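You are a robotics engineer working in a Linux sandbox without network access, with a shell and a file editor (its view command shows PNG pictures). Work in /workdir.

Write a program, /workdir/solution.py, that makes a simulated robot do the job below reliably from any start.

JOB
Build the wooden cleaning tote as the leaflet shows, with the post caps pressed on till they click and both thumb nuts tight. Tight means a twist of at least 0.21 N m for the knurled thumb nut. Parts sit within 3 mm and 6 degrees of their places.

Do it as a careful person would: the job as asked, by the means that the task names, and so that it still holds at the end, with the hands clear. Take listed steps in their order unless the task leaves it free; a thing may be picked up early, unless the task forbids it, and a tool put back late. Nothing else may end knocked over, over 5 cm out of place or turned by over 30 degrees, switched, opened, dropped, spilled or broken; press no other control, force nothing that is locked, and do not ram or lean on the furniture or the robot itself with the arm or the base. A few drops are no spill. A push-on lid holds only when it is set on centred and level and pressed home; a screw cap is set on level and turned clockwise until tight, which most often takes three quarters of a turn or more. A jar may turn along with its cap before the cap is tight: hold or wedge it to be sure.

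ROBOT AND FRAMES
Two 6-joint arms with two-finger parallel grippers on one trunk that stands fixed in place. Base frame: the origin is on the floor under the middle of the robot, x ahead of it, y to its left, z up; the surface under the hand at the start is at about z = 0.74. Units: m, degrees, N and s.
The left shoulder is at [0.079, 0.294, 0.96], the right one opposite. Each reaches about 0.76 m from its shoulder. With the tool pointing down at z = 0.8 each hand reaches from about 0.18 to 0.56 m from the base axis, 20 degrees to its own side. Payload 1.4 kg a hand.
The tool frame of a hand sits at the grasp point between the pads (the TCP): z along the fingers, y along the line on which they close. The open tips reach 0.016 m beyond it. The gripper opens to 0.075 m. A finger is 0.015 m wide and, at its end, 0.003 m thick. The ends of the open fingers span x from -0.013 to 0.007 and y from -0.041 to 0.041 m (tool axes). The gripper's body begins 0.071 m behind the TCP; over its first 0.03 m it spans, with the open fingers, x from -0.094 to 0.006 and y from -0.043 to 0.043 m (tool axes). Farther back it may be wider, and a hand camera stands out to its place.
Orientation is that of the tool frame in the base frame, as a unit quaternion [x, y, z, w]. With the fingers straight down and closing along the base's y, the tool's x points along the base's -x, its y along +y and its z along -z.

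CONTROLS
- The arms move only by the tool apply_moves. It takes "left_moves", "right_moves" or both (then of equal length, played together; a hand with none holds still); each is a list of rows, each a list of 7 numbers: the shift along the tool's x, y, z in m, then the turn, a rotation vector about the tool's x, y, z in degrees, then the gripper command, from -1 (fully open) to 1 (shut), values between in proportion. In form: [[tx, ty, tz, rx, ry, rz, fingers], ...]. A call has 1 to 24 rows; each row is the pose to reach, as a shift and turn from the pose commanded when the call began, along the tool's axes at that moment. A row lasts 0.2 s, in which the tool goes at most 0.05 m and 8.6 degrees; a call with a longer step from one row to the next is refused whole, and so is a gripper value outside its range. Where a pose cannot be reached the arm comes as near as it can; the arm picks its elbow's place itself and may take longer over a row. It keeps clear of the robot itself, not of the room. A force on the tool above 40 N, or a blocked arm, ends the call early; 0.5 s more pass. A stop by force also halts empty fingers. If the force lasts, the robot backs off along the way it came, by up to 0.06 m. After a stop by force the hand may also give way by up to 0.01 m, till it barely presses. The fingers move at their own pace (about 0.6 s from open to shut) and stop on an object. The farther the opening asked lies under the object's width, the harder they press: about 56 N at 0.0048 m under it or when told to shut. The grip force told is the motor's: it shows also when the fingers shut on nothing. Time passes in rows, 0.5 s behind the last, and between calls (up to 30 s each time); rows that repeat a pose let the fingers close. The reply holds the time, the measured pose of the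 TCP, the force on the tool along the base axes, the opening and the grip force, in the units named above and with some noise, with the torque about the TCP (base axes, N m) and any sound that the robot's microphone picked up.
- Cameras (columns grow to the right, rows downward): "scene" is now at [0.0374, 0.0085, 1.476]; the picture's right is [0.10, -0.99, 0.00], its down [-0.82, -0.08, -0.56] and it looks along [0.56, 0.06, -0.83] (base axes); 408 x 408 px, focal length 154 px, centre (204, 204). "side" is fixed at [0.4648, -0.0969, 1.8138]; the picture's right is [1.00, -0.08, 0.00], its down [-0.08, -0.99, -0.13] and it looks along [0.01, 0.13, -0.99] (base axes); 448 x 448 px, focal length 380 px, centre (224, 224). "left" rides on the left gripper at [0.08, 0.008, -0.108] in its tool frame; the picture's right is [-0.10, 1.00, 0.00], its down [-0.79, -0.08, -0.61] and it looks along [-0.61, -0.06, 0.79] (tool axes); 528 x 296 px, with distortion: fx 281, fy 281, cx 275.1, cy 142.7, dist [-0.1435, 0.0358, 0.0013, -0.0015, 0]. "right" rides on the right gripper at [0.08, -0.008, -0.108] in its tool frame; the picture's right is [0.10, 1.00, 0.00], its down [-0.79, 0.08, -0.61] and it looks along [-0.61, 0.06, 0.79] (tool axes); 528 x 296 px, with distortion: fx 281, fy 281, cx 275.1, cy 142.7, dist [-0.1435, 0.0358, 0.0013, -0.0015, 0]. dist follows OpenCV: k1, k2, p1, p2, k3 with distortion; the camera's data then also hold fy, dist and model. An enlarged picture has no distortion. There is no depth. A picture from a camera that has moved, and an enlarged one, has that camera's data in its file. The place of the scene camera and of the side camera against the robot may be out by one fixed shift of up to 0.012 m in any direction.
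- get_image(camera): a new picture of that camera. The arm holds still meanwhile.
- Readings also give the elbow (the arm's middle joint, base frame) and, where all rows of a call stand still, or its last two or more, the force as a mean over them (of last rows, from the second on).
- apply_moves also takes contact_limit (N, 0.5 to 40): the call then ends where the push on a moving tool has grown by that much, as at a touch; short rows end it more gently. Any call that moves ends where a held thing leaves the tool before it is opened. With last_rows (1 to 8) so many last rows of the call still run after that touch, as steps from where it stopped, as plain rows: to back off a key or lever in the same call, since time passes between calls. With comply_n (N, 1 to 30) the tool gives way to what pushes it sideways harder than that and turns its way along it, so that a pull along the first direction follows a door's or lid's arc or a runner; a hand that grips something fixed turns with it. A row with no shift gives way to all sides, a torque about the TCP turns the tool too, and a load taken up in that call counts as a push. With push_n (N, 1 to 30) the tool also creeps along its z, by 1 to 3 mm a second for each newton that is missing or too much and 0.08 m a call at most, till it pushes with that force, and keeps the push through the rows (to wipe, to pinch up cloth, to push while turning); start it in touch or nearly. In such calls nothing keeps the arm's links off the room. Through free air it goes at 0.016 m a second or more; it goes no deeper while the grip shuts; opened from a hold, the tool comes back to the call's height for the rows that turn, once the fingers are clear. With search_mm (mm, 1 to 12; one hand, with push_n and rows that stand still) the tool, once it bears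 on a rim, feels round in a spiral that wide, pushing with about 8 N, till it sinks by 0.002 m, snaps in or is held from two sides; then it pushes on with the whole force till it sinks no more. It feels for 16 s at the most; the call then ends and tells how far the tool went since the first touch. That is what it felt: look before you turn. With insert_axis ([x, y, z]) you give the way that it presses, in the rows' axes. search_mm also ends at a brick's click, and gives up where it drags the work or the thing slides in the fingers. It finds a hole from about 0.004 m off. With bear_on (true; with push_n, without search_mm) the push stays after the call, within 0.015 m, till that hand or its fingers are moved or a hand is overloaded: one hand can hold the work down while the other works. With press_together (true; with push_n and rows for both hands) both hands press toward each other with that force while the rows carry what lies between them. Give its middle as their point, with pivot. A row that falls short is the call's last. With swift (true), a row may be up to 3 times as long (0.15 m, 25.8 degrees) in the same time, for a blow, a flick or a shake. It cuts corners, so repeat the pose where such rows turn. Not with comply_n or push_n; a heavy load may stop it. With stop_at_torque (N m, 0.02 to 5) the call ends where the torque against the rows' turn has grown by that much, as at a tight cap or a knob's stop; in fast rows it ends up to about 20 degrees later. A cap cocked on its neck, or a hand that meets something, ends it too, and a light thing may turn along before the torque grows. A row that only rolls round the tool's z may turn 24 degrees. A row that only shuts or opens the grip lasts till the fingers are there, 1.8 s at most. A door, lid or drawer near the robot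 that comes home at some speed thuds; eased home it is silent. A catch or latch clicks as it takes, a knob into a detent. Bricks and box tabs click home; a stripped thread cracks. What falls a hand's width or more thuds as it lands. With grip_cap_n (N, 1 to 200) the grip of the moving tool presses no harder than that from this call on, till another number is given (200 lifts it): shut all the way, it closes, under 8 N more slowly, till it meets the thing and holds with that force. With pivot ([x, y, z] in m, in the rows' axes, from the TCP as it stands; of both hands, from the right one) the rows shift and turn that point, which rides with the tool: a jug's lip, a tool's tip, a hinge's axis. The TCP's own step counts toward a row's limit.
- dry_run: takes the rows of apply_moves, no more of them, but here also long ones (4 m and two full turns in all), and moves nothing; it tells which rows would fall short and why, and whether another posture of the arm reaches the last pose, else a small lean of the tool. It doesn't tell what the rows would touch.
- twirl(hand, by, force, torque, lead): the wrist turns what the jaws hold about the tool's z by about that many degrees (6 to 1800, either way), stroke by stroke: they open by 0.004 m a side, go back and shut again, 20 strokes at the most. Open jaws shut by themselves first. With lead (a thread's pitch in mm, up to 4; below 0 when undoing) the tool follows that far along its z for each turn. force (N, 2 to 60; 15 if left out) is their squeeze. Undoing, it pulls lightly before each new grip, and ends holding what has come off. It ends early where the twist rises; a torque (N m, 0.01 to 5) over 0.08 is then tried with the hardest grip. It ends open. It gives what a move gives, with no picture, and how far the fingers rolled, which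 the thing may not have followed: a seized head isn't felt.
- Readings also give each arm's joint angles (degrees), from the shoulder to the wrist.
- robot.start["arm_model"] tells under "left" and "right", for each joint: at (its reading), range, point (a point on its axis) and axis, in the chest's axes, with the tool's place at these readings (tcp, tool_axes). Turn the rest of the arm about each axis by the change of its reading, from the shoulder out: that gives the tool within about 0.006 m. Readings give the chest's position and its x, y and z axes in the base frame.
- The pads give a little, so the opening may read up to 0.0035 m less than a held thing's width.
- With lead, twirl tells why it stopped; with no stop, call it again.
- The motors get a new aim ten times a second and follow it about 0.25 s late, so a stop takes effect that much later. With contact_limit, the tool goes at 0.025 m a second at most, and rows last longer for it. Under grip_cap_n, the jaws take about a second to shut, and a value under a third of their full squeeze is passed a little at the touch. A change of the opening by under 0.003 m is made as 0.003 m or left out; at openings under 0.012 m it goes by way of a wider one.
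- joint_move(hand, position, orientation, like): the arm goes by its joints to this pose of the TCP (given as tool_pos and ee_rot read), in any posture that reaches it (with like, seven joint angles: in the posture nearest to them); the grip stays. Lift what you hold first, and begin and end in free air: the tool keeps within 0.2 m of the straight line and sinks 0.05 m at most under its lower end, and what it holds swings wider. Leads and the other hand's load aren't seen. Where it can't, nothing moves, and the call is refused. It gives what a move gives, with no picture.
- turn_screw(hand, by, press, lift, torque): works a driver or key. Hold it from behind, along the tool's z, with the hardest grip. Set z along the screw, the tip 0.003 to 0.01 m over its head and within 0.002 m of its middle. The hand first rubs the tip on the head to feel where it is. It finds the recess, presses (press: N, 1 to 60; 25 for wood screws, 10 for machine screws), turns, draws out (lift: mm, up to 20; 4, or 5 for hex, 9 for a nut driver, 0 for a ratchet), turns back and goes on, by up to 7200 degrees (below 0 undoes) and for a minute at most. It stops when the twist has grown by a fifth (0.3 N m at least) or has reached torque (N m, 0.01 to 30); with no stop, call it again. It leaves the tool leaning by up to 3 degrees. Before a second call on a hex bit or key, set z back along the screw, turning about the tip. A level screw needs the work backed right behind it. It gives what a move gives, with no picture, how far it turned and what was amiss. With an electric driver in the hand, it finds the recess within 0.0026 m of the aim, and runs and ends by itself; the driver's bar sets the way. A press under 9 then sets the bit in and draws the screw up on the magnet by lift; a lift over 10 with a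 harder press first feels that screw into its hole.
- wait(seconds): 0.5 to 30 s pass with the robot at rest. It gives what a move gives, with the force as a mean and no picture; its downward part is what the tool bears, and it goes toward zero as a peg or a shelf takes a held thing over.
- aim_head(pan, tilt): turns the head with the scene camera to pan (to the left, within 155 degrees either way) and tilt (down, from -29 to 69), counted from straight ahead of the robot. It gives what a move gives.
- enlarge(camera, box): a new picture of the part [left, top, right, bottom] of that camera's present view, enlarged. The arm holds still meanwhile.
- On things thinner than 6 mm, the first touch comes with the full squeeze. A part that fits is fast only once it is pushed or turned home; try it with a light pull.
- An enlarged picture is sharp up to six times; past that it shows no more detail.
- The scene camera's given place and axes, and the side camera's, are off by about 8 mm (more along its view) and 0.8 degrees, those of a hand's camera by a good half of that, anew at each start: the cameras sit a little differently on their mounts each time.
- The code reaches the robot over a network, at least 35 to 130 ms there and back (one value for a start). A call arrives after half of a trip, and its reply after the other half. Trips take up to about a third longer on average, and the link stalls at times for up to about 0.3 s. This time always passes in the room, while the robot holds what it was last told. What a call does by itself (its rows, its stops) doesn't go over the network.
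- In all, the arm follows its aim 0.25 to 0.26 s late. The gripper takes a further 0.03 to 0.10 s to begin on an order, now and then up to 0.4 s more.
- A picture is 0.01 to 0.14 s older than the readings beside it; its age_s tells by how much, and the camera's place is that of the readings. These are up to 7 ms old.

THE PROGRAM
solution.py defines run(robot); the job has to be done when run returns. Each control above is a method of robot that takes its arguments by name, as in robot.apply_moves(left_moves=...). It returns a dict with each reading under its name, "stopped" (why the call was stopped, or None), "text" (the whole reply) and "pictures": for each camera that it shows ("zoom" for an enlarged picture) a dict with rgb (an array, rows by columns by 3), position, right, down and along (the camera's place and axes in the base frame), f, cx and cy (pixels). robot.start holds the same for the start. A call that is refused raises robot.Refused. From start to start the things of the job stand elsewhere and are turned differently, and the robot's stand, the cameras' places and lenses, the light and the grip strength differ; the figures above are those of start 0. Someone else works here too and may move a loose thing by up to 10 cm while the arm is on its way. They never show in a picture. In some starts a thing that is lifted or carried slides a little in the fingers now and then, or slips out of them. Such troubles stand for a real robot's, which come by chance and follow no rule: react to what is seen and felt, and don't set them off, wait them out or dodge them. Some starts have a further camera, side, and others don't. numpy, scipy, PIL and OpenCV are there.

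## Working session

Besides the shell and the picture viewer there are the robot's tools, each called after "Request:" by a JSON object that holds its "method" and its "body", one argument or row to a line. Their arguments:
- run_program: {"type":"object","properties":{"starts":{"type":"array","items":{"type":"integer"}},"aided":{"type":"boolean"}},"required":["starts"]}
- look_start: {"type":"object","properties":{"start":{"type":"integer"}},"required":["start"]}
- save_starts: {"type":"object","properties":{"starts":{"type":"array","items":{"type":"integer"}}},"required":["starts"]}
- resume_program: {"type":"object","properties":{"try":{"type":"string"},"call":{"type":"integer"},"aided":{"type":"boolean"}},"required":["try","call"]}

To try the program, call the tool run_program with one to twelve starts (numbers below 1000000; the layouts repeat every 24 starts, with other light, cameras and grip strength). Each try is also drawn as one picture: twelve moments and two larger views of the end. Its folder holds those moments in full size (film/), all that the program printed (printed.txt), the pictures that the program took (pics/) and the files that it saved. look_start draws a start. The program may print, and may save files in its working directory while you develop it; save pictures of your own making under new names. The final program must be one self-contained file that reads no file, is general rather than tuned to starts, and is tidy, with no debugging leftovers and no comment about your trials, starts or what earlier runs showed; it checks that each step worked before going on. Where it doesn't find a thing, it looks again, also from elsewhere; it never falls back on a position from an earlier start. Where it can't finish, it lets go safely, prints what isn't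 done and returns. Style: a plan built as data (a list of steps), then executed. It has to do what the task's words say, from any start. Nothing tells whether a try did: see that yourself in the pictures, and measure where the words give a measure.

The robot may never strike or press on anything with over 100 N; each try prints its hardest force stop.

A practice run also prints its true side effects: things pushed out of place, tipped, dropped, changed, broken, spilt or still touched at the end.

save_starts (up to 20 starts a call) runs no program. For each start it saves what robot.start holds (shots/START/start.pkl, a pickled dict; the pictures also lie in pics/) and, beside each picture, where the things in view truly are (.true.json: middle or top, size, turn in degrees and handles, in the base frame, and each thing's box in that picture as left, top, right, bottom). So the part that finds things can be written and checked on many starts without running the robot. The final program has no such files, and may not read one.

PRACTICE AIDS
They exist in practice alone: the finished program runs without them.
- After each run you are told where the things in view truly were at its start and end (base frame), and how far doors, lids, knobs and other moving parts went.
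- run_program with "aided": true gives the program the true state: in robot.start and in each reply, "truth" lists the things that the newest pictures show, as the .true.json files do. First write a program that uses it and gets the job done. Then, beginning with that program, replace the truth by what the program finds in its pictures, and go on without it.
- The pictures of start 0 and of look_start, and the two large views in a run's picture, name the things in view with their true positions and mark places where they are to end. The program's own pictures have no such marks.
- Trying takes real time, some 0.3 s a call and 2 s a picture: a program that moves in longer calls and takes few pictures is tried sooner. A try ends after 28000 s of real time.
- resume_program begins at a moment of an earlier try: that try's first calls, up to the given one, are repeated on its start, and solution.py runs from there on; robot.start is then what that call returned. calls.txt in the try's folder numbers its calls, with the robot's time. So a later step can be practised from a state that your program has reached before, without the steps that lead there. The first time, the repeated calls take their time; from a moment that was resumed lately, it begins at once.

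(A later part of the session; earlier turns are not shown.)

```bash
cd /workdir && cat src/75_insert.py; cat tmp/hooks.py
```

```text
class Insertion:
    """Puts the part that an arm holds into its seat."""

    def __init__(self, job, arm, seat):
        self.job, self.world, self.arm, self.seat = job, job.world, arm, seat
        self.part, self.way = arm.load(), HANDLING[seat.kind]
        self.fixture, self.entry = job.world.all(seat.fixture)[0], self.way.entry
        self.turn = job.planner.placings(arm, seat, inverse(self.part.T)[None], self.part)[1][0]
        low, high = self.part.shape.bounds()
        self.feet = np.array([(x * (high[0] - high[1]), 0, low[2]) for x in (-1, 1)])
        self.sag = np.eye(4)

    def goal(self, height, offset=np.eye(4)):
        """The tool's pose with the part at a height over its seat."""
        return self.fixture.world() @ self.seat.T @ raised(offset, height) @ self.turn @ inverse(self.part.T)

    def command(self, height, offset=np.eye(4)):
        return self.sag @ self.arm.aim(self.goal(height, offset))

    def points(self):
        return apply(self.part.T, self.feet)

    def height(self):
        return self.arm.miss(self.goal(0), self.points())[:, 2].mean()

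    def sight(self):
        """Measures the part against its fixture in one enlarged picture."""
        world, arm = self.world, self.arm
        picture = arm.look(apply(self.part.world(), self.feet).mean(0), self.part.shape.ball()[1] + 0.03)
        self.job.check_load(arm, picture)
        self.fixture.loosen(resting_spread(self.fixture.T, 0.3, 0.1))
        if not world.track(picture, self.fixture):
            raise Trouble(f"the {self.fixture.kind} cannot be made out")

    def approach(self):
        arm, height = self.arm, self.entry + 0.025
        self.job.use(arm)
        space = arm.space()
        offsets = min(self.seat.ways_in, key=lambda way: space.effort(np.array([self.goal(height, T) for T in way])).sum())
        arm.travel(self.goal(height, offsets[0]))
        self.fixture.loosen(resting_spread(self.fixture.T, 0.7, 0.5))
        if not self.world.track(arm.look(), self.fixture):
            raise Trouble(f"the {self.fixture.kind} is not where it was")
        self.sight()
        for offset in [*offsets, np.eye(4)]:
            height = max(height - 0.009, self.entry + 8 * MM)
            arm.glide(self.goal(height, offset), GENTLE)
            arm.settle(self.goal(height, offset), self.points(), 1.2 * MM, 3 * MM, 4)

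    def line_up(self):
        """Holds the part just over its opening, and notes how far the command has to lead for that."""
        self.sight()
        self.arm.settle(self.goal(self.entry + 4 * MM), self.points(), 0.6 * MM, 1.5 * MM)
        self.sag = self.arm.command @ inverse(self.arm.aim(self.goal(self.height())))

    def wiggle(self, radius):
        """Offsets that lead round a circle and twist to and fro."""
        angles = np.linspace(0, 2 * np.pi, 12, endpoint=False)
        twist = min(radius / self.part.shape.bounds()[1][0], 3 * DEG)
        return [*(shift(radius * np.cos(angles), radius * np.sin(angles)) @ turn("z", twist * np.sin(2 * angles)))]

    def lower(self, floor, stalls):
        """Lowers the part to a height under a light push, wiggling it wherever it sticks."""
        aimed, stalled = self.height(), 0
        while self.height() > floor + 1.5 * MM and stalled <= stalls:
            before = self.height()
            guided = not stalled and before < self.entry - 4 * MM
            target = min(before - 8 * MM, max(before - 0.017, floor - 5 * MM) if guided else np.inf)
            offsets = self.wiggle((0.4 + 0.8 * stalled) * MM) if stalled else []
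            self.arm.send([self.command(h) for h in np.linspace(aimed, target, 4)[1:]]
                          + [self.command(target, offset) for offset in offsets + [np.eye(4)]])
            aimed, stalled = target, 0 if self.height() < before - 3.5 * MM else stalled + 1
            if offsets:
                self.fixture.loosen(resting_spread(self.fixture.T, 0.8, 0.5))
        return self.height() <= floor + 1.5 * MM

    def lowest(self):
        """How far down the hand takes the part."""
        return 0

    def put_in(self):
        """One attempt from just over the opening; True if the part can be let go."""
        if self.lower(self.entry - 7 * MM, 3):
            self.lower(self.lowest(), 2)
        return self.height() < self.way.release + 3 * MM

    def ease_off(self):
        self.arm.follow([self.command(self.height() - MM)], GENTLE)

    def hand_over(self, height=0.0):
        """From now on the part belongs to its fixture."""
        self.part.seat = self.seat.T
        self.part.attach(self.fixture, self.seat.T @ raised(self.turn, height), SEATED)

    def run(self):
        self.approach()
        for _ in range(2):
            self.line_up()
            if self.put_in():
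                return self.finish()
            self.arm.follow([self.command(self.entry + 9 * MM)], GENTLE)
        raise Trouble(f"the {self.seat.kind} does not go in")

    def finish(self):
        self.ease_off()
        self.hand_over()
        self.job.let_go(self.arm, self.way.width + 0.016)
        self.verify()

    def verify(self):
        self.job.check_seat(self.arm, self.part)


class PanelInsertion(Insertion):
    """Where the hand has no room to go along, a panel slides the rest of the way by itself."""

    def lowest(self):
        heights = np.arange(self.way.release, -MM, -2 * MM)
        space = Space(self.world, self.arm.tool, self.way.width + 0.016, but=[self.part])
        room = space.room(backward(self.arm.side, np.array([self.goal(h) for h in heights])))[0]
        return max(heights[room < 8 * MM], default=5 * MM)


class Shelving(Insertion):
    """Stands a panel in a slot of the rack."""

    def __init__(self, job, arm, seat):
        super().__init__(job, arm, seat)
        self.entry = 0.02

    def approach(self):
        self.job.use(self.arm)
        self.arm.travel(self.goal(self.way.lift + 0.01))
        self.sight()
        for height in (0.06, self.entry + 0.012):
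            self.arm.glide(self.goal(height), GENTLE)
            self.arm.settle(self.goal(height), self.points(), 1.5 * MM, 3 * MM, 4)

    def put_in(self):
        self.lower(3 * MM, 3)
        return self.height() < 0.013

    def verify(self):
        self.job.inspect(self.arm, self.part)


class CapInsertion(Insertion):
    """A cap is pressed, harder step by step, till it is heard to snap home."""

    def put_in(self):
        arm = self.arm
        arm.snapped = False
        self.lower(1.5 * MM, 1)
        for _ in range(12):
            if arm.snapped or arm.reply[arm.side + "_ft_force"][2] > 22 or self.height() < -4 * MM:
                break
            arm.send([raised(arm.command, -3 * MM)] * 2)
        return arm.snapped and self.height() < 4 * MM

    def verify(self):
        """The snap has told."""


class NutInsertion(Insertion):
    """A nut is set on its stud and given a first turn under a light push."""

    def __init__(self, job, arm, seat):
        super().__init__(job, arm, seat)
        stroke = job.planner.stroke(arm, seat, inverse(self.part.T))
        if len(stroke) < SHORTEST_STROKE:
            raise Trouble("the wrist has no room to turn the nut")
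        self.turn, self.stroke = stroke[0], inverse(stroke[0]) @ stroke

    def put_in(self):
        return self.lower(self.entry - 2.7 * MM, 2)

    def finish(self):
        height = self.height()
        self.arm.send([self.command(height - 6 * MM, T) for T in self.stroke])
        self.arm.follow([self.command(height - MM, self.stroke[-1])], GENTLE)
        self.hand_over(height)
        self.arm.grip(self.way.opening)


class Tightening:
    """Runs a started nut down its stud by strokes of the wrist, till it takes the twist."""

    PITCH, STOP, PROOF = 1.25 * MM, 0.3, 0.42

    def __init__(self, job, seat):
        self.job, self.world, self.seat, self.way = job, job.world, seat, HANDLING["nut"]
        self.nut = next(part for part in self.world.children(self.world.base) if part.seat is seat.T)
        options = [(arm, T, job.planner.stroke(arm, seat, T)) for arm in job.arms for T in self.way.holds[:2]]
        self.arm, self.hold, self.stroke = max(
            options, key=lambda option: len(option[2]) - 6 * option[0].parked - 16 * tilt_cost(option[1][None])[0])
        if len(self.stroke) < SHORTEST_STROKE:
            raise Trouble("the wrist has no room to turn the nut")
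        self.sag = np.eye(4)

    def height(self):
        return self.nut.T[2, 3] - self.seat.T[2, 3]

    def goal(self, offset, lift=0.0):
        return self.world.base.world() @ self.seat.T @ raised(offset, self.height() + lift) @ self.hold

    def commands(self, offsets, lift):
        return [self.sag @ self.arm.aim(self.goal(T, lift)) for T in offsets]

    def angle(self):
        """How far the hand has come in its stroke."""
        return (0.3 - heading(self.arm.tool.world() @ inverse(self.goal(self.stroke[0])))) % (2 * np.pi) - 0.3

    def sight(self):
        world, picture = self.world, self.arm.look(self.nut.world()[:3, 3], 0.05)
        world.base.loosen(resting_spread(world.base.T, 1, 1))
        self.nut.loosen(spread((0, 0, 0.5), 0))
        if not world.track(picture, world.base):
            raise Trouble("the base cannot be made out")
        if not world.observe(picture, self.nut, slacks=[spread((0, 0, 3), 0)]):
            self.arm.rise(HOVER)
            self.job.check_seat(self.arm, self.nut, self.way.entry)
            raise Trouble("the nut is hard to make out")

    def approach(self):
        arm = self.arm
        self.job.use(arm)
        arm.opening = self.way.opening
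        if norm(arm.miss(self.goal(self.stroke[0]), PAD)).max() < 0.02:
            arm.rise(0.025)
        arm.travel(self.goal(self.stroke[0], 0.026))
        self.world.track(arm.look(), self.world.base)
        self.sight()
        arm.settle(self.goal(self.stroke[0], 0.022), PAD, 2 * MM, 4 * MM)
        arm.glide(self.goal(self.stroke[0], MM), GENTLE)

    def prove(self):
        """Turns on by small steps; True once the nut is felt to bear plainly more than the twist that is asked."""
        first = self.angle()
        for angle in np.arange(first, min(first + 60 * DEG, (len(self.stroke) - 1) * STROKE_STEP), 1.5 * DEG):
            self.arm.send(self.commands([self.stroke[0] @ turn("z", -angle - 1.5 * DEG)] * 3, -3 * MM))
            if self.arm.twist() > self.PROOF:
                return True
        return False

    def turn_once(self):
        """Grips the nut, turns it as far as the wrist goes and comes back open; True if it is tight."""
        arm, start = self.arm, self.goal(self.stroke[0])
        arm.settle(start, PAD, MM, 1.5 * MM, 3)
        self.sag = arm.command @ inverse(arm.aim(start))
        arm.grip(0)
        if not arm.holds(self.way.width):
            raise Trouble("the nut is not in the fingers")
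        tight = arm.send(self.commands(self.stroke, -3 * MM), self.STOP) and self.height() < 3 * MM and self.prove()
        reached = self.stroke[0] @ turn("z", -self.angle())
        arm.send(self.commands([reached], 0))
        arm.grip(self.way.opening)
        if not tight:
            arm.send(self.commands(self.stroke[max(0, int(self.angle() / STROKE_STEP))::-1], MM))
        return tight

    def run(self):
        self.approach()
        heights, patience = [self.height()], int(3 * 2 * np.pi / (len(self.stroke) * STROKE_STEP))
        while not self.turn_once():
            self.sight()
            heights.append(self.height())
            if len(heights) > patience and heights[-patience - 1] - heights[-1] < 0.8 * self.PITCH:
                raise Trouble("the nut does not run down its stud")
        self.arm.rise(HOVER)


INSERTIONS = {"panel": PanelInsertion, "cap": CapInsertion, "nut": NutInsertion}




# ==== dev hooks
import sys, time, pickle, os, traceback, builtins
np.set_printoptions(precision=1, suppress=True, linewidth=220)
DEV = dict(n=0, t=0.0, truth=[], job=None, t0=time.time(), calls=0, keep=False, plan=None)
def log(*a): builtins.print('[%4d %4.0f]' % (DEV['calls'], DEV['t']), *a, file=DEV['out'])
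def print(*a): log("PRINT", *a)
class Spy:
    def __init__(s, r): s.r = r; s.start = r.start; s.Refused = r.Refused
    def __getattr__(s, k):
        def f(**kw):
            rep = getattr(s.r, k)(**kw); DEV['calls'] += 1
            DEV['t'] = rep.get('t', DEV['t']); DEV['truth'] = rep.get('truth') or DEV['truth']
            extra = [l for l in rep['text'].split('\n') if k in ('apply_moves', 'twirl', 'wait') and l.strip() and not l.startswith(('left_', 'right_', 'chest', 'head', 't:', 'truth', 'stops so far', 'left joints allow', 'right joints allow'))]
            if rep.get('stopped') or extra: log('REPLY', k, rep.get('stopped'), extra)
            return rep
        return f
def truth_err(thing):
    if not DEV['truth'] or not thing.known(): return ''
    c = apply(thing.world(), thing.shape.ball()[0])
    ts = [t for t in DEV['truth'] if thing.kind in t['name']]
    if not ts: return ''
    t = min(ts, key=lambda t: norm(c - t['centre']))
    return 'err %s tilt %s' % ((c - t['centre']) * 1e3, t['tilt']) if norm(c - t['centre']) < .03 else 'err far'
def overlay(pic, items, bad):
    im = np.ascontiguousarray((255 * (np.clip(pic.rgb[:, :, ::-1], 0, 255) / 255.) ** .75).astype(np.uint8))
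    k = 1.5 if im.shape[1] < 600 else 1
    im = cv2.resize(im, None, fx=k, fy=k, interpolation=cv2.INTER_CUBIC)
    for fit, T in items:
        for u in ((pic.project(apply(T, fit.visible(T, 1200)[0])) + .5) * k).astype(int): im[u[1], u[0]] = (0, 0, 255) if bad else (0, 255, 0)
    return im
_best = Fit.best
def best(s, twists=None):
    m = _best(s, twists)
    if m is not None: DEV.setdefault('fits', []).append((s, m))
    return m
Fit.best = best
_update = Belief.update
def update(s, frame, camera, match): DEV['used'] = match; _update(s, frame, camera, match)
Belief.update = update
_observe = World.observe
def observe(s, pic, thing, whole=False, slacks=()):
    DEV['fits'] = []; before = inverse(pic.camera.world()) @ thing.world()
    r = _observe(s, pic, thing, whole, slacks); fits = DEV['fits']; DEV['n'] += 1
    if fits:
        k = [m is DEV['used'] for _, m in fits].index(True) if r else 0; f, m = fits[k]
        log('  see#%d' % DEV['n'], thing.kind, r, 's%.2f e%d su%.0f' % (m.score, m.evidence, f.surprise(m)), 'tier%d/%d' % (k, len(fits)), f.colour(m.T, ()), 'd', to_twist(inverse(before) @ m.T) / ([MM] * 3 + [DEG] * 3), truth_err(thing))
        cv2.imwrite('o%04d.jpg' % DEV['n'], overlay(pic, [(f, m.T)], not r), [cv2.IMWRITE_JPEG_QUALITY, 80])
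        if (DEV['keep'] or (thing.kind == 'panel' and isinstance(thing.parent, Tool))) and pic.camera is not s.head:
            pickle.dump(dict(kind=thing.kind, held=isinstance(thing.parent, Tool), seated=thing.parent is s.base, rgb=pic.raw, f=pic.f, c=pic.centre + .5, dist=pic.dist, covered=pic.covered, T=m.T, ok=r, prior=(f.T, f.cov), cast=pic.camera.cast,
                         kids=[(c.kind, c.seat) for c in s.children(thing)] if whole else [],
                         others=[(t.kind, inverse(pic.camera.world()) @ t.world()) for t in s.things if t.known() and t is not thing and t.kind in KINDS and not (whole and t.parent is thing)]), open('k%04d.pkl' % DEV['n'], 'wb'))
    else: log('  see', thing.kind, r)
    return r
World.observe = observe
_pic = Picture.__init__
def pic_init(s, data, camera): _pic(s, data, camera); s.raw = data['rgb']
Picture.__init__ = pic_init
def traced(cls, name, show=lambda s, a, r: ''):
    fn = getattr(cls, name)
    def w(s, *a, **k):
        t = time.process_time(); r = fn(s, *a, **k); log(' ' + name, show(s, a, r), '(%.1f)' % (time.process_time() - t)); return r
    setattr(cls, name, w)
def where(arm):
    T = arm.tool.world(); return '%s p%s q%s' % (arm.side[0], (T[:3, 3] * 1e3).round(), (arm.tool.q / DEG).round())
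traced(Arm, 'swing', lambda s, a, r: where(s))
_route = Space.route
def route(s, a, b, **k):
    r = _route(s, a, b, **k); q = np.linspace(r[:-1], r[1:], 31, axis=1).reshape(-1, 6); room = s.room(q)[0] * 1e3
    log('  route room %.0f mid %.0f %.0f' % (room[0], room[12:-12].min(), room[-1]), 'via', (r[1:3] / DEG).round().astype(int).ravel()); return r
Space.route = route
traced(Arm, 'grip', lambda s, a, r: '%.1f' % (s.gap() * 1e3))
traced(Arm, 'settle', lambda s, a, r: '%s %s' % (r, (s.miss(a[0], a[1]) * 1e3).ravel()))
traced(Planner, 'carry', lambda s, a, r: '%.1f %s' % (r.cost, r.arm and r.arm.side))
traced(Planner, 'ferry', lambda s, a, r: '%s %.1f %s %s' % (a[0].kind, r[0].cost, r[0].arm.side, r[1][:2, 3] * 1e3))
traced(Planner, 'best_haul', lambda s, a, r: '%s %.1f %s %s -> %s turn %.0f blockers %s' % (a[0].kind, r.cost, r.arm.side, r.path[0][:2, 3] * 1e3, r.path[-1][:2, 3] * 1e3, wrap(heading(r.path[-1]) - heading(r.path[0])) / DEG, [t.kind for t in r.blockers]))
traced(Insertion, 'lower', lambda s, a, r: '%s %s %.1f' % (s.seat.kind, r, s.height() * 1e3))
traced(Job, 'check_seat', lambda s, a, r: '%s %s %s' % (a[1].kind, (a[1].T[:3, 3] - a[1].seat[:3, 3]) * 1e3, truth_err(a[1])))
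traced(Job, 'recover', lambda s, a, r: 'missing %s' % [t.kind for t in s.world.missing()])
traced(Job, 'survey', lambda s, a, r: 'missing %s' % [t.kind for t in s.world.missing()])
traced(World, 'find', lambda s, a, r: '%s %s %s' % (a[1].kind, r, a[1].world()[:3, 3] * 1e3 if r else ''))
traced(Tightening, 'sight', lambda s, a, r: 'h %.1f yaw %.1f %s' % (s.height() * 1e3, heading(s.world.base.world()) / DEG, s.world.base.world()[:2, 3] * 1e3))
traced(Tightening, 'prove', lambda s, a, r: '%s %s' % (r, tq(s.arm)))
traced(Tightening, 'turn_once', lambda s, a, r: '%s n%d' % (r, len(s.stroke)))
def tq(arm):
    F = np.array(arm.reply[arm.side + '_ft_force']); M = np.array(arm.reply[arm.side + '_torque'])
    return 'Mz %.2f F %s lag %.1f q6 %.1f' % (M[2], F, to_twist(inverse(arm.read()) @ arm.command)[5] / DEG, arm.tool.q[5] / DEG)
import re
START = int((re.findall(r'start(\d+)', os.getcwd()) or [-1])[0])
_send = Arm.send
def send(s, commands, torque=None):
    r = _send(s, commands, torque)
    if torque: log('    turned', r, tq(s))
    ins = DEV.get('ins')
    if ins and ins.arm is s and s.load():
        e = apply(inverse(ins.fixture.world() @ ins.seat.T), apply(s.tool.world(), ins.points())) - apply(ins.turn, ins.feet)
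        lag = (s.command[:3, 3] - s.read()[:3, 3]) * 1e3
        log('    .%d' % len(commands), (e[:1 + (abs(ins.feet[0, 0]) > .001)] * 1e3).ravel(), 'lag', lag, 'F', np.array(s.reply[s.side + '_ft_force']), 'M', np.array(s.reply[s.side + '_torque']) * 1e3)
    return r
Arm.send = send
_ins = Insertion.run
def ins_run(s):
    DEV['ins'] = s
    try: _ins(s)
    finally: DEV['ins'] = None
Insertion.run = ins_run
def seated_truth():
    log('TRUTH', [(t['name'][-4:], t['foot_top_z'], t['tilt']) for t in DEV['truth'] if t['foot_top_z'][0] > .747 or t['tilt'] > 3])
_attempt = attempt
def attempt(job, step, n):
    log('STEP', step.name, 'real %.0f cpu %.0f' % (time.time() - DEV['t0'], time.process_time()))
    return _attempt(job, step, n)
_run = run
def run(robot):
    DEV['out'] = open('out.txt', 'w', buffering=1)
    log(os.getcwd())
    try: _run(Spy(robot), DEV['plan'] or PLAN)
    except Exception: log('CRASH', traceback.format_exc()); builtins.print('CRASH')
    seated_truth(); log('END real %.0f cpu %.0f' % (time.time() - DEV['t0'], time.process_time()))
```

```bash
cd /workdir && cat src/38_world.py src/35_filter.py
```

```text
# ------------------------------------------------------------------- world

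# A way to rest on the table: the pose, and the turn about the vertical after which it looks the same.
Rest = namedtuple("Rest", "T period")
Kind = namedtuple("Kind", "shape count colours rests")
ON_SIDE = turn("x", 90 * DEG)
KINDS = {
    "base": Kind(base_shape(), 1, ["wood"], [Rest(np.eye(4), np.pi)]),
    "leaflet": Kind(leaflet_shape(), 1, ["white"], [Rest(turn("y", 28 * DEG), 2 * np.pi)]),
    "rack": Kind(rack_shape(), 1, ["blue", "yellow", "brown"], [Rest(np.eye(4), np.pi)]),
    "bar": Kind(bar_shape(), 1, ["brown"], [Rest(shift(z=7 * MM), np.pi), Rest(shift(z=13 * MM) @ ON_SIDE, np.pi)]),
    "post": Kind(post_shape(), 4, ["wood"],
                 [Rest(shift(z=40 * MM), np.pi / 2), Rest(shift(z=12 * MM) @ ON_SIDE, np.pi)]),
    "nut": Kind(nut_shape(), 2, ["yellow"], [Rest(shift(z=7.5 * MM), 0), Rest(shift(z=14 * MM) @ ON_SIDE, np.pi)]),
    "cap": Kind(cap_shape(), 4, ["brown"], [Rest(shift(z=11 * MM), 0), Rest(shift(z=14 * MM) @ ON_SIDE, 2 * np.pi)]),
    "panel": Kind(panel_shape(), 7, ["white", "blue", "yellow"], [Rest(shift(z=2 * MM) @ ON_SIDE, np.pi)]),
}
GOOD_SCORE, NEW_SCORE, SURE_SCORE = 0.42, 0.58, 0.72


def resting_spread(T, mm, deg):
    """The covariance of a thing that may slide and turn on the table, in its own axes."""
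    axes = adjoint(pose(rot=T[:3, :3].T))
    return axes @ spread((mm, mm, 0.2), (0.2, 0.2, deg)) @ axes.T


def footprint(thing):
    return apply(thing.world(), thing.shape.corners())[:, :2]


class Thing(Frame):
    """A part or a fixture.  Its parent is the table, the rack, the base or a tool; None while it is lost."""

    def __init__(self, belief, kind, shape):
        super().__init__(belief, None, np.eye(4), spread(0, 0))
        self.kind, self.shape = kind, shape
        self.colour, self.seat = None, None
        self.rest = KINDS[kind].rests[0] if kind in KINDS else None

    def known(self):
        return self.parent is not None and (not isinstance(self.parent, Thing) or self.parent.known())


class World:
    """What stands where, and the means to find that out from pictures."""

    def __init__(self):
        self.belief = Belief()
        self.floor = Frame(self.belief, None, np.eye(4), spread(0, 0))
        self.table = Frame(self.belief, self.floor, shift(z=TABLE_Z), spread((0, 0, 3), 0))
        self.things = [Thing(self.belief, name, kind.shape) for name, kind in KINDS.items() for _ in range(kind.count)]
        self.things.append(Thing(self.belief, "stand", STAND))
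        self.things[-1].parent = self.floor
        self.base, self.rack = self.all("base")[0], self.all("rack")[0]
        self.head = self.table_edges = None
        self.vacated = []
        for panel, seat in zip(self.all("panel"), RACK_SEATS):
            panel.seat = seat
            panel.attach(self.rack, panel.seat, spread((2, 0.7, 0.3), (1.5, 0.3, 1)))

    def all(self, kind):
        return [thing for thing in self.things if thing.kind == kind]

    def children(self, parent):
        return [thing for thing in self.things if thing.parent is parent]

    def whole(self, thing):
        """The shape of a thing together with the parts that sit in it."""
        shape = Shape(thing.shape.core / MM)
        for part, T in [(thing, np.eye(4))] + [(child, child.seat) for child in self.children(thing)]:
            shape.include(part.shape, T)
        return shape

    def screens(self, picture, but=()):
        back = inverse(picture.camera.world())
        return [(t.shape, back @ t.world()) for t in self.things if t.known() and t not in but]

    def set_down(self, thing, T, rest, mm, deg):
        """Notes that a thing rests on the table, at the place and heading of T."""
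        thing.rest = rest
        T = planar(T) @ rest.T
        thing.attach(self.table, T, resting_spread(T, mm, deg if rest.period else 0.1))

    def fit(self, picture, thing, whole=False, slack=0):
        T, cov, _ = self.belief.relative(thing, picture.camera)
        if whole:
            return Fit(picture, self.whole(thing), T, cov + slack, self.screens(picture, [thing] + self.children(thing)))
        return Fit(picture, thing.shape, T, cov + slack, self.screens(picture, [thing]))

    def judge(self, fit, match, thing):
        """Whether a match is the thing: it has the colour, and a panel has not climbed in the fingers."""
        colours = KINDS[thing.kind].colours
        if isinstance(thing.parent, Tool):
            likely = thing.kind != "panel" or (inverse(fit.T) @ match.T)[2, 3] < 4.5 * MM
        else:
            likely = bool(self.children(thing)) or fit.colour(match.T, colours) in colours + [None]
        return match.score > GOOD_SCORE and match.evidence > 12 and likely

    def observe(self, picture, thing, whole=False, slacks=()):
        """Corrects a thing from a picture: True if it is there, False if not, None if its place is hidden.

        While the fit is poor, it is tried with each of the slacks added to the thing's covariance.
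        """
        best = None
        for slack in (0, *slacks):
            fit = self.fit(picture, thing, whole, slack)
            if fit.visible(fit.T, 100)[2] < 60:
                return None
            match = fit.best()
            if match and self.judge(fit, match, thing) and fit.surprise(match) < 50:
                if best is None or match.evidence > 1.12 * best.evidence:
                    best, needed = match, slack
            if best and best.score > (0.85 if isinstance(thing.parent, Tool) else SURE_SCORE):
                break
        if best:
            thing.loosen(needed)
            self.belief.update(thing, picture.camera, best)
            thing.colour = thing.colour or fit.colour(best.T, KINDS[thing.kind].colours)
        return best is not None

    def track(self, picture, thing):
        """Observes a thing on the table, allowing for a nudge; it counts as lost if its place is plainly empty."""
        length = np.ptp(footprint(thing), axis=0).max() / MM
        slacks = [resting_spread(thing.T, mm, 8 if thing.rest.period else 0) for mm in (7, max(7, length / 5))]
        seen = self.observe(picture, thing, True, slacks)
        if seen is False:
            if self.fit(picture, thing, True).share() < 0.5:
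                return None
            self.vacated.append((thing.kind, thing.world()[:2, 3]))
            thing.parent = None
        return seen

    def missing(self):
        return [thing for thing in self.things if thing.parent is None and thing.kind != "leaflet"]

    def seeds(self, picture, kind, height, cell):
        """Places on the table where the picture has the colours of a kind and no known thing explains them."""
        patches = cv2.connectedComponents(picture.painted(KINDS[kind].colours))[1][::3, ::3]
        u, patches = np.argwhere(patches)[:, ::-1] * 3.0, patches[patches > 0]
        if not len(u):
            return []
        camera, rays = inverse(self.table.world()) @ picture.camera.world(), picture.rays(u)
        fall = np.minimum(rays @ camera[2, :3], -1e-3)[:, None]
        places, below = (apply(camera, rays * (z - camera[2, 3]) / fall)[:, :2] for z in (height, 0))
        ok = self.on_table(places, -0.015) & (np.bincount(patches, self.on_table(below)) > 0.3 * np.bincount(patches))[patches]
        ok &= picture.shows(rays * -camera[2, 3] / fall, self.screens(picture), 2 * MM)
        _, index, counts = np.unique(np.floor(places[ok] / cell), axis=0, return_inverse=True, return_counts=True)
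        area = (3 * camera[2, 3] / picture.f) ** 2
        return [places[ok][index.ravel() == k].mean(0) for k in np.argsort(-counts)[:40]
                if counts[k] * area > 0.15 * min(cell, 0.04) ** 2]

    def believable(self, fit, match, thing):
        """Whether a match may be a lost thing; where one was missed before, it has to be a plain one."""
        core, place = apply(match.T, fit.shape.core), (fit.picture.camera.world() @ match.T)[:2, 3]
        doubt = any(kind == thing.kind and norm(place - old) < 0.04 for kind, old in self.vacated)
        taken = any((other.distance(apply(inverse(T), core)) < 4 * MM).any() for other, T in fit.others)
        return (match.score > (SURE_SCORE if doubt and not self.children(thing) else NEW_SCORE) and not taken
                and self.on_table(place, -0.02) and self.judge(fit, match, thing)
                and (not len(core) or fit.colour(match.T, ()) is not None))

    def find(self, picture, thing, rest):
        """Searches a whole picture for a lost thing that rests on the table in a given way."""
        size = thing.shape.ball()[1]
        cell, step = np.clip(size / 2.2, 0.016, 0.05), 15 * DEG if size > 0.06 else 30 * DEG
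        period, before = 100 * DEG if thing.kind == "leaflet" else rest.period or step, thing.T
        yaws = heading(before) + np.arange(-period / 2, period / 2, step)
        shape, screens, tried = self.whole(thing), self.screens(picture), []
        for seed, yaw in itertools.product(self.seeds(picture, thing.kind, rest.T[2, 3], cell), yaws):
            self.set_down(thing, shift(*seed) @ turn("z", yaw), rest, 0.6 * cell / MM, 0.4 * step / DEG)
            fit = Fit(picture, shape, *self.belief.relative(thing, picture.camera)[:2], screens)
            twists, score = fit.search(150)
            tried += [(score, fit, twist, fit.T @ from_twist(twist)) for twist in twists[:1]]
        found, done = [], np.zeros((0, 8, 3))
        for _, fit, twist, T in sorted(tried, key=lambda t: -t[0]):
            corners = apply(T, shape.corners())
            if len(done) < 16 and (norm(done - corners).max(1) > 4 * MM).all():
                done, match = np.vstack([done, [corners]]), fit.best([twist])
                found += [match] if match and self.believable(fit, match, thing) else []
        thing.parent, thing.T = None, before
        if found:
            match = max(found, key=lambda match: match.evidence * match.score)
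            self.set_down(thing, picture.camera.world() @ match.T @ inverse(rest.T), rest, 30, 10)
            self.observe(picture, thing, True) or self.belief.update(thing, picture.camera, match)
        return bool(found)

    def find_lost(self, picture):
        for way in (0, 1):
            for name, kind in KINDS.items():
                for thing in self.all(name):
                    if thing.parent is None and way < len(kind.rests) and not self.find(picture, thing, kind.rests[way]):
                        break

    def map_table(self, picture):
        """Notes the outline of the grey table top."""
        grid = np.stack(np.meshgrid(np.arange(0.25, 0.6, 2 * MM), np.arange(-0.7, 0.7, 2 * MM), TABLE_Z), -1)[:, :, 0]
        u = picture.project(apply(inverse(picture.camera.world()), grid))
        light, hues = sample(picture.rgb, u).mean(2), sample(picture.hues(), u)
        grey = (np.abs(hues) < (0.13, 0.06)).all(2) & (u > 0).all(2) & (u < picture.size).all(2)
        grey &= light > 0.6 * np.median(light[grey])
        _, labels, sizes, _ = cv2.connectedComponentsWithStats(cv2.morphologyEx(np.uint8(grey), cv2.MORPH_OPEN,
                                                                                np.ones((9, 9))))
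        top = grid[labels == 1 + sizes[1:, cv2.CC_STAT_AREA].argmax()]
        self.table_edges = ConvexHull(top[:, :2]).equations

    def on_table(self, places, margin=0.0):
        """Whether places (x, y) lie over the table; for its nearest and farthest strip, the next seen part decides."""
        x, y = places[..., 0], places[..., 1]
        seen = np.stack([np.clip(x, 0.26 + max(margin, 0), 0.56), y, np.ones_like(y)], -1)
        return ((seen @ self.table_edges.T).max(-1) < -margin) & (x > 0.15) & (x < 0.8)


def stitch(tiles):
    """One picture out of enlarged parts of the same view."""
    f = tiles[0]["f"]
    spans = np.array([[(-t["cx"], -t["cy"]), np.subtract(t["rgb"].shape[1::-1], (t["cx"], t["cy"]))] for t in tiles])
    spans = spans * f / np.array([t["f"] for t in tiles])[:, None, None]
    corner, size = spans[:, 0].min(0), tuple((spans[:, 1].max(0) - spans[:, 0].min(0)).astype(int))
    total, weight = np.zeros((*size[::-1], 3), np.float32), np.full((*size[::-1], 1), 1e-6, np.float32)
    for tile, span in zip(tiles, spans):
        scale = f / tile["f"]
        warp = np.c_[np.eye(2) * scale, span[0] - corner + (scale - 1) / 2]
        share = np.outer(*(np.bartlett(n) + 1e-3 for n in tile["rgb"].shape[:2])).astype(np.float32)
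        share = cv2.warpAffine(share, warp, size)[..., None]
        total += share * cv2.warpAffine(tile["rgb"], warp, size, flags=cv2.INTER_CUBIC, borderMode=cv2.BORDER_REPLICATE)
        weight += share
    return {**tiles[0], "rgb": total / weight, "cx": -corner[0], "cy": -corner[1]}


# ------------------------------------------------------------------ filter

class Belief:
    """The joint covariance of everything that is estimated."""

    def __init__(self):
        self.cov, self.members = np.zeros((0, 0)), []

    def add(self, member, cov):
        n = len(self.cov)
        self.members.append(member)
        self.cov = np.pad(self.cov, (0, len(cov)))
        self.cov[n:, n:] = cov
        return slice(n, n + len(cov))

    def reset(self, at, cov):
        self.cov[at] = self.cov[:, at] = 0
        self.cov[at, at] = cov

    def relative(self, frame, other):
        """The pose of frame in other, its covariance, and its derivative by the estimated values."""
        (T, J), (U, K) = frame.locate(), other.locate()
        slope = adjoint(inverse(T)) @ (J - K)
        return inverse(U) @ T, slope @ self.cov @ slope.T + spread(0.05, 0.03), slope

    def update(self, frame, camera, match):
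        """Takes in a fitted pose of frame in camera."""
        T, cov, slope = self.relative(frame, camera)
        weight = np.linalg.inv(cov)
        gain = self.cov @ slope.T @ weight
        goal = T @ from_twist(slope @ gain @ to_twist(inverse(T) @ match.T))
        for target in (match.T, goal, goal):
            change = gain @ to_twist(inverse(inverse(camera.world()) @ frame.world()) @ target)
            for member in self.members:
                member.correct(change[member.at])
        self.cov -= gain @ (cov - np.linalg.inv(weight + match.information)) @ gain.T
        self.cov = (self.cov + self.cov.T) / 2


class Frame:
    """An estimated pose T in a parent frame."""

    def __init__(self, belief, parent, T, cov):
        self.belief, self.parent, self.T = belief, parent, T
        self.at = belief.add(self, cov)

    def attach(self, parent, T, cov):
        self.parent, self.T = parent, T
        self.belief.reset(self.at, cov)

    def loosen(self, cov):
        self.belief.cov[self.at, self.at] += cov

    def correct(self, change):
        if change.any():
            self.T = self.T @ from_twist(change)

    def world(self):
        return self.parent.world() @ self.T if self.parent else self.T

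    def locate(self):
        T, J = self.parent.locate() if self.parent else (np.eye(4), np.zeros((6, len(self.belief.cov))))
        J[:, self.at] += adjoint(T @ self.T)
        return T @ self.T, J


class Camera(Frame):
    """A camera's frame, and its colour cast once that has been measured."""

    cast = None


class Tool:
    """The true tool frame: the joints as read, plus the play, offset and scale error of each."""

    PLAY = np.array([0.15, 0.1, 0.15, 0.15, 0.2, 0.1]) * DEG
    OFFSET = np.array([1.0, 1.7, 1.7, 2.2, 2.2, 2.2]) * DEG
    SCALE = np.array([0.5, 0.7, 0.4, 0.3, 0.3, 0.15]) * DEG
    MIDDLE = np.array([0, 20, 90, 65, 0, 0]) * DEG

    def __init__(self, belief, side, q):
        self.belief, self.side, self.q = belief, side, q
        self.errors = np.zeros(18)
        self.at = belief.add(self, np.diag(np.r_[self.PLAY, self.OFFSET, self.SCALE] ** 2))

    def true(self, q):
        play, offset, scale = self.errors.reshape(3, 6)
        return q + play + offset + scale * (q - self.MIDDLE)

    def as_read(self, q_true):
        play, offset, scale = self.errors.reshape(3, 6)
        return (q_true - play - offset + scale * self.MIDDLE) / (1 + scale)

    def moved(self, q):
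        """Takes a new reading; the play of each joint is forgotten as it turns."""
        keep = np.exp(-np.abs(q - self.q) / (10 * DEG))
        play = slice(self.at.start, self.at.start + 6)
        cov = self.belief.cov
        cov[play] *= keep[:, None]
        cov[:, play] *= keep
        cov[play, play] += np.diag(self.PLAY ** 2 * (1 - keep ** 2) + np.minimum(np.abs(q - self.q), 0.1 * DEG) ** 2)
        self.errors[:6] *= keep
        self.q = q

    def correct(self, change):
        self.errors += change

    def world(self):
        return forward(self.side, self.true(self.q))

    def locate(self):
        q = self.true(self.q)
        T, J = forward(self.side, q), np.zeros((6, len(self.belief.cov)))
        J[:, self.at] = adjoint(T) @ joint_twists(self.side, q) @ np.c_[np.eye(6), np.eye(6), np.diag(q - self.MIDDLE)]
        return T, J
```

```bash
cd /workdir && cat sh.sh sm.sh; grep -n "panel\|STEP\|PRINT" runs/018_start9/out.txt | grep -v "^.*    \.[0-9]" | cut -c1-190 | awk 'NR<=150' | grep -n "blue\|yellow\|STEP\|PRINT\|None" | head -90
```

```text
#!/bin/bash
# sh.sh RUN START pattern before after [nth]
f=/workdir/runs/$1_start$2/out.txt; n=$(grep -n "$3" $f | sed -n "${6:-1}p" | cut -d: -f1); sed -n "$((n-$4>0?n-$4:1)),$((n+$5))p" $f | sed 's/  */ /g; s/ M \[.*//; s/ tilt 0$//; s/\[ /[/g; s/ ([0-9.]*)$//' | cut -c1-150
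#!/bin/bash
# summary of a run: sm.sh NNN
for d in /workdir/runs/$1_start*; do echo "== ${d##*/} $(grep END $d/out.txt | tail -1)"; grep "PRINT\|CRASH\|left the tool\|heard: [^s]" $d/out.txt | grep -v "REPLY.*torque grew" | cut -c1-130 | sed 's/  */ /g' | awk '{k=$0; sub(/^[^]]*\]/,"",k); if(k!=p) print; p=k}' | head -${2:-14}; done
1:2:[   0    0] STEP survey the table real 0 cpu 1
6:39:[  12   12]   see#19 panel True s0.90 e282 su0 tier0/1 yellow d [ 0.2 -0.  -0.2 -0.1 -0.1 -0.2] err [-5.7  6.3 -0.2] tilt 0
7:40:[  12   12]   see#20 panel True s0.89 e273 su1 tier0/1 blue d [ 0.2 -0.  -0.2 -0.2 -0.2 -0.3] err [-5.9  5.7 -0.1] tilt 0
9:42:[  12   12] STEP calibrate the arms real 172 cpu 33
10:81:[  47  101] STEP look for hidden parts real 250 cpu 37
11:82:[  47  101] STEP draw the rack within reach real 250 cpu 37
12:83:[  47  101] STEP set the base within reach real 250 cpu 37
13:85:[  47  101] STEP put in the corner post 1 real 254 cpu 40
14:139:[  92  166] STEP put in the corner post 2 real 333 cpu 44
15:184:[ 124  206] STEP put in the corner post 3 real 382 cpu 48
16:225:[ 152  244] STEP put in the corner post 4 real 420 cpu 52
17:274:[ 193  300] STEP put in the yellow divider real 485 cpu 56
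18:283:[ 198  314]   see#86 panel True s0.84 e408 su6 tier0/1 yellow d [-0.1 -0.1 -0.3 -0.4  0.1 -0. ] err [ 8.8 -7.1  0.6] tilt 0
19:287:[ 202  319]   see#87 panel True s0.88 e267 su2 tier0/1 yellow d [-0.9 -0.   1.1 -0.4 -0.9 -0.1] err [ 7.7 -7.5  1.7] tilt 0
20:288:[ 204  321]   see#88 panel True s0.84 e290 su6 tier0/2 yellow d [-0.1  0.3  0.1  0.2  0.1  0.2] err [ 6.3 -8.8  1.8] tilt 1
22:304:[ 215  343]   see#92 panel True s0.80 e68 su4 tier1/2 yellow d [-0.5  0.3  3.4 -0.1  1.2 -0.1] err [ 2.9 -8.1  6.2] tilt 1
25:324:[ 230  363]   see#95 panel True s0.97 e163 su2 tier0/1 yellow d [ 0.4 -0.2  0.5  0.9  0.3  0.2] err [ 1.3 -9.4  0.7] tilt 0
27:326:[ 230  363] STEP put in the white side panel 1 real 561 cpu 58
37:378:[ 269  414] STEP put in the white side panel 2 real 641 cpu 62
47:428:[ 305  466] STEP put in the white side panel 3 real 718 cpu 66
57:470:[ 334  504] STEP put in the white side panel 4 real 762 cpu 69
58:476:[ 337  509]   see#135 panel True s0.86 e426 su5 tier0/1 blue d [-0.4  0.  -0.3 -0.1  0.1  0.1] err [ 9.4 -4.5  0.5] tilt 0
65:518:[ 372  549]   see#144 panel True s0.97 e58 su0 tier0/1 blue d [-0.  -0.1 -0.5  0.3 -0.   0.1] err [ 0.2 -9.8  1.2] tilt 0
67:520:[ 372  549] STEP put in the blue end panel 1 real 822 cpu 72
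68:527:[ 375  555]   see#148 panel True s0.85 e348 su7 tier0/1 blue d [-0.4  0.1 -0.5 -0.   0.5  0.1] err [ 9.6 -9.3  0.7] tilt 0
69:531:[ 380  561]   see#149 panel True s0.90 e201 su2 tier0/1 blue d [-1.7 -0.1 -0.7 -0.2 -0.4  0.1] err [  8.4 -10.4  -0.2] tilt 0
70:532:[ 382  564]   see#150 panel True s0.94 e262 su2 tier0/1 blue d [-0.1  0.  -0.3  0.2  0.   0. ] err [  7.8 -11.    0.7] tilt 1
71:537:[ 385  568]   see#152 panel True s0.77 e173 su10 tier0/2 blue d [-0.3  0.4 -0.2  0.   0.1 -0. ] err [  0.7 -15.6   6.4] tilt 1
72:545:[ 390  572]   see#154 panel True s0.81 e184 su1 tier0/2 blue d [-0.1  0.1 -0.4  0.   0.  -0. ] err [  1.1 -15.4   5.4] tilt 0
75:573:[ 413  609]   see#157 panel True s0.96 e146 su2 tier0/1 blue d [-0.7 -0.1 -0.5 -0.6 -0.3  0. ] err [  1.3 -15.9   0.7] tilt 0
77:575:[ 413  609] STEP put in the blue end panel 2 real 900 cpu 75
78:576:[ 413  609] PRINT put in the blue end panel 2: no blue end panel 2 is to be seen
79:578:[ 414  611] PRINT put in the blue end panel 2: no blue end panel 2 is to be seen
80:580:[ 415  613] PRINT put in the blue end panel 2: no blue end panel 2 is to be seen
81:582:[ 416  614] PRINT put in the blue end panel 2: no blue end panel 2 is to be seen
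82:584:[ 417  615] PRINT put in the blue end panel 2: no blue end panel 2 is to be seen
83:586:[ 418  616] PRINT put in the blue end panel 2: no blue end panel 2 is to be seen
84:588:[ 419  617] PRINT put in the blue end panel 2: no blue end panel 2 is to be seen
85:590:[ 420  618] PRINT put in the blue end panel 2: no blue end panel 2 is to be seen
86:592:[ 421  618] PRINT put in the blue end panel 2: no blue end panel 2 is to be seen
87:594:[ 422  619] PRINT put in the blue end panel 2: no blue end panel 2 is to be seen
88:596:[ 423  620] PRINT put in the blue end panel 2: no blue end panel 2 is to be seen
89:598:[ 424  621] PRINT put in the blue end panel 2: no blue end panel 2 is to be seen
90:599:[ 424  621] STEP let go real 907 cpu 75
91:602:[ 426  627] PRINT Not done: put in the blue end panel 2; put in the post cap 1; put in the post cap 2; put in the post cap 3; put in the post cap 4; put in the handle bar; screw on the t
```

```bash
cd /workdir && cat src/30_vision.py
```

```text
# ------------------------------------------------------------------ vision

HUES = {"wood": (0.72, 0.06), "brown": (0.56, -0.04), "yellow": (1.2, 0.35),
        "blue": (-0.85, 0.05), "white": (0.08, 0.02)}
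RANDOM = np.random.default_rng(0)


def orthonormal(rot):
    u, _, v = np.linalg.svd(rot)
    return u @ v


def camera_pose(data):
    return pose(data["position"], orthonormal(np.array([data["right"], data["down"], data["along"]]).T))


def sample(image, u):
    u = u.astype(np.float32)
    return cv2.remap(image, u[..., 0], u[..., 1], cv2.INTER_LINEAR, borderMode=cv2.BORDER_REPLICATE)


class Picture:
    """One picture with its lens, the camera's frame and a mask of what the hand covers."""

    def __init__(self, data, camera):
        self.camera, self.f, self.dist = camera, data["f"], data.get("dist")
        self.centre = np.array([data["cx"], data["cy"]]) - 0.5
        self.rgb = cv2.GaussianBlur(data["rgb"].astype(np.float32), (0, 0), 0.7)
        self.size = np.array(self.rgb.shape[1::-1])
        self.covered = np.zeros(self.rgb.shape[:2], np.uint8)
        light = self.rgb.mean(2) + 25
        self.slopes = [cv2.Sobel(self.rgb, -1, dx, 1 - dx) / (8 * light[..., None]) for dx in (1, 0)]
        self.faint = max(0.035, 4 * np.median(norm(self.slopes[0][::3, ::3])))
        self.maps = {}

    def project(self, points):
        x, y = np.moveaxis(points[..., :2] / np.maximum(points[..., 2:], 1e-3), -1, 0)
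        if self.dist is not None:
            k1, k2, p1, p2, _ = self.dist
            r = np.minimum(x * x + y * y, 2.5)
            g = 1 + k1 * r + k2 * r * r
            x, y = x * g + 2 * p1 * x * y + p2 * (r + 2 * x * x), y * g + p1 * (r + 2 * y * y) + 2 * p2 * x * y
        return np.stack([x, y], -1) * self.f + self.centre

    def rays(self, u):
        xy = (u - self.centre) / self.f
        if self.dist is not None:
            xy = cv2.undistortPoints(xy[:, None], np.eye(3), np.array(self.dist))[:, 0]
        return np.c_[xy, np.ones(len(xy))]

    def shows(self, points, screens=(), grown=0.4 * MM):
        """Which points are in the picture and behind neither the hand nor one of the (shape, pose) screens."""
        u = self.project(points)
        ok = (points[:, 2] > 0.02) & (u > 2).all(1) & (u < self.size - 3).all(1)
        ok[ok] = self.covered[tuple(u[ok].round().astype(int).T[::-1])] == 0
        rays = points / norm(points)[:, None]
        for shape, where in screens:
            middle, radius = shape.ball()
            near = ok & (norm(np.cross(rays, apply(where, middle))) < radius + grown)
            if near.any():
                back = inverse(where)
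                ok[near] = ~shape.hides(apply(back, points[near]), back[:3, 3], grown)
        return ok

    def cover(self, points):
        hull = cv2.convexHull(self.project(points).round().astype(np.int32))
        cv2.fillConvexPoly(self.covered, hull, 1)
        cv2.polylines(self.covered, [hull], True, 1, round(self.f / 90))

    def hues(self):
        """Two colour values for each pixel that are zero on the grey table."""
        if "hues" not in self.maps:
            r, g, b = np.moveaxis(np.log(cv2.GaussianBlur(self.rgb, (0, 0), 1) + 6), 2, 0)
            hues = np.dstack([r - b, g - (r + b) / 2])
            if self.camera.cast is None:
                some = hues[::4, ::4][(self.rgb[::4, ::4].mean(2) > 50) & (self.covered[::4, ::4] == 0)]
                self.camera.cast = np.median(some[np.abs(some[:, 0] + 0.05) < 0.4], 0)
            self.maps["hues"] = hues - self.camera.cast
        return self.maps["hues"]

    def painted(self, colours):
        """A mask of the pixels that have about one of the colours."""
        near = [norm((self.hues() - HUES[c]) * (1, 3)) < (0.1 if c == "white" else 0.38) for c in colours]
        light = self.rgb.mean(2) / np.median(self.rgb)
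        lit = [mask & (light > (1.25 if c == "white" else 0.3)) for c, mask in zip(colours, near)]
        return cv2.erode(np.uint8(np.any(lit, 0) & (self.covered == 0)), np.ones((3, 3)))

    def edge_map(self, level):
        """Edge strength in eight directions, pooled over cells of 2 ** level pixels."""
        if 0 not in self.maps:
            gx, gy = self.slopes
            xx, yy, xy = (gx * gx).sum(2), (gy * gy).sum(2), (gx * gy).sum(2)
            angle = np.arctan2(2 * xy, xx - yy) / 2
            strength = (xx + yy) / (xx + yy + self.faint ** 2)
            self.maps[0] = np.array([np.where(self.covered, 0.2, strength * np.maximum(
                np.cos(2 * angle - k * np.pi / 4), 0) ** 2) * 255 for k in range(8)], np.uint8)
        if level not in self.maps:
            cell = 2 ** level
            self.maps[level] = np.array([cv2.GaussianBlur(cv2.dilate(m, np.ones((cell + 1,) * 2))[::cell, ::cell],
                                                          (0, 0), 0.7) for m in self.maps[0]])
        return self.maps[level]

    def nearest_edges(self, u, normals, reach):
        """For each point the way to the best edge along its normal, and that edge's strength."""
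        steps = np.arange(-np.ceil(2.5 * reach) - 1, np.ceil(2.5 * reach) + 1.1, 0.5)
        lines = u[:, None] + steps[:, None] * normals[:, None]
        along = normals[:, None, ::-1] * (1.2, -1.2)
        profile = sum(sample(self.rgb, lines + k * along) for k in (-1, 0, 1)) / 3
        slope = norm(profile[:, 2:] - profile[:, :-2])
        a, b, c = slope[:, :-2], slope[:, 1:-1], slope[:, 2:]
        peak = (b > a) & (b >= c)
        offset = steps[2:-2] + 0.25 * peak * (a - c) / np.minimum(a - 2 * b + c, -1e-9)
        contrast = peak * b / (profile[:, 2:-2].mean(2) + 25)
        strength = contrast ** 2 / (contrast ** 2 + self.faint ** 2)
        best = np.arange(len(u)), (strength * np.exp(-0.5 * (offset / reach) ** 2)).argmax(1)
        return offset[best], strength[best]


Match = namedtuple("Match", "T information score evidence")


class Fit:
    """Fits a shape to a picture, given its expected pose T in the camera and the covariance of that."""

    def __init__(self, picture, shape, T, cov, others=()):
        self.picture, self.shape, self.T, self.cov, self.others = picture, shape, T, cov, others
        self.weight = np.linalg.inv(cov)

    def visible(self, T, most):
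        eye = inverse(T)[:3, 3]
        points, tangents = self.shape.edges(eye)
        stride = max(1, int(len(points) / (4 * most)), int(2 * norm(eye) / self.picture.f / MM))
        points, tangents = points[::stride], tangents[::stride]
        ok = ~self.shape.hides(points, eye)
        ok[ok] = self.picture.shows(apply(T, points[ok]), self.others)
        keep = np.flatnonzero(ok)[::max(1, round(ok.sum() / most))]
        return points[keep], tangents[keep], ok.sum() * stride * MM * self.picture.f / norm(eye)

    def linearise(self, T, points, tangents):
        """Pixels, their normals, and how they move with a twist of the shape."""
        moves = [np.broadcast_to(e, points.shape) for e in np.eye(3)] + [np.cross(e, points) for e in np.eye(3)]
        u = self.picture.project(apply(T, points))
        change = (self.picture.project(apply(T, points + 1e-6 * np.array(moves + [tangents]))) - u) / 1e-6
        normals = change[6, :, ::-1] * (-1, 1) / (norm(change[6])[:, None] + 1e-9)
        return u, normals, np.moveaxis(change[:6], 0, -1)

    def search(self, count=600):
        """Likely twists from the expected pose, best first, found by annealed sampling."""
        points, tangents, _ = self.visible(self.T, 160)
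        if len(points) < 12:
            return [], 0
        u, normals, flow = self.linearise(self.T, points, tangents)
        bins = np.round(np.arctan2(normals[:, 1], normals[:, 0]) * 8 / np.pi).astype(int) % 8
        stiffness = np.einsum("nij,nik->jk", flow, flow) / len(u)
        top = int(np.clip(np.log2(np.sqrt(np.trace(stiffness @ self.cov)) / 2), 0, 4))
        twists, cov = np.zeros((1, 6)), self.cov * 1.5
        for level in (top, *range(top, -1, -1), 0):
            fresh = RANDOM.normal(size=(count, 6)) @ np.linalg.cholesky(cov).T
            twists = np.vstack([twists, twists[RANDOM.integers(len(twists), size=count)] + fresh])
            maps = self.picture.edge_map(level)
            cells = ((u + (twists @ flow.reshape(-1, 6).T).reshape(len(twists), -1, 2)) / 2 ** level + 0.5).astype(int)
            rows, columns = (np.clip(cells[..., k], 0, maps.shape[2 - k] - 1) for k in (1, 0))
            scores = maps[bins, rows, columns].mean(1) / 255 - 0.002 * ((twists @ self.weight) * twists).sum(1)
            apart = twists @ np.linalg.cholesky(stiffness + 1e-6 * np.eye(6)) / 2 ** level
            ranked, best = np.argsort(-scores)[:200], []
            while len(ranked) and len(best) < 12:
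                best.append(ranked[0])
                ranked = ranked[norm(apart[ranked] - apart[ranked[0]]) > 1.5]
            twists, cov = twists[best], np.linalg.inv(self.weight + stiffness / 4 ** level)
        return twists, scores[best[0]]

    def refine(self, twist, reaches=(2.5, 2, 1.5, 1.2, 1, 1)):
        T = self.T @ from_twist(twist)
        for k, reach in enumerate(reaches):
            if k % 3 == 0:
                points, tangents, length = self.visible(T, 500)
                if len(points) < 12:
                    return None
            u, normals, flow = self.linearise(T, points, tangents)
            slope = np.einsum("ni,nij->nj", normals, flow)
            offset, strength = self.picture.nearest_edges(u, normals, reach)
            twist, step = to_twist(inverse(self.T) @ T), np.zeros(6)
            for _ in range(3):
                w = strength / (1 + ((offset - slope @ step) / (0.6 * reach)) ** 2) ** 2
                w *= min(length / 3, 80) / len(w) / 0.4 ** 2
                information = slope.T @ (slope * w[:, None])
                step = np.linalg.solve(information + self.weight, slope.T @ (w * offset) - self.weight @ twist)
            T = T @ from_twist(step)
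        score = (strength * np.exp(-0.5 * ((offset - slope @ step) / 0.7) ** 2)).mean()
        return Match(T, information, score, (score - 0.3) * length)

    def best(self, twists=None):
        twists = self.search()[0] if twists is None else twists
        matches = [m for m in map(self.refine, twists[:3]) if m]
        return max(matches, key=lambda m: m.evidence - 2 * self.surprise(m), default=None)

    def surprise(self, match):
        twist = to_twist(inverse(self.T) @ match.T)
        return twist @ self.weight @ twist

    def share(self):
        """How much of the side that faces the camera is in view."""
        eye = inverse(self.T)[:3, 3]
        points = self.shape.edges(eye)[0][::5]
        return self.picture.shows(apply(self.T, points[~self.shape.hides(points, eye)]), self.others).mean()

    def colour(self, T, likely):
        """The name of the colour that the picture has within the shape; near misses go to the likely ones."""
        core = self.shape.core[self.picture.shows(apply(T, self.shape.core), self.others)]
        if not len(core):
            return None
        hue = np.median(sample(self.picture.hues(), self.picture.project(apply(T, core))[None])[0], 0)
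        return min(HUES, key=lambda name: norm((hue - HUES[name]) * (1, 3)) - 0.25 * (name in likely))
```

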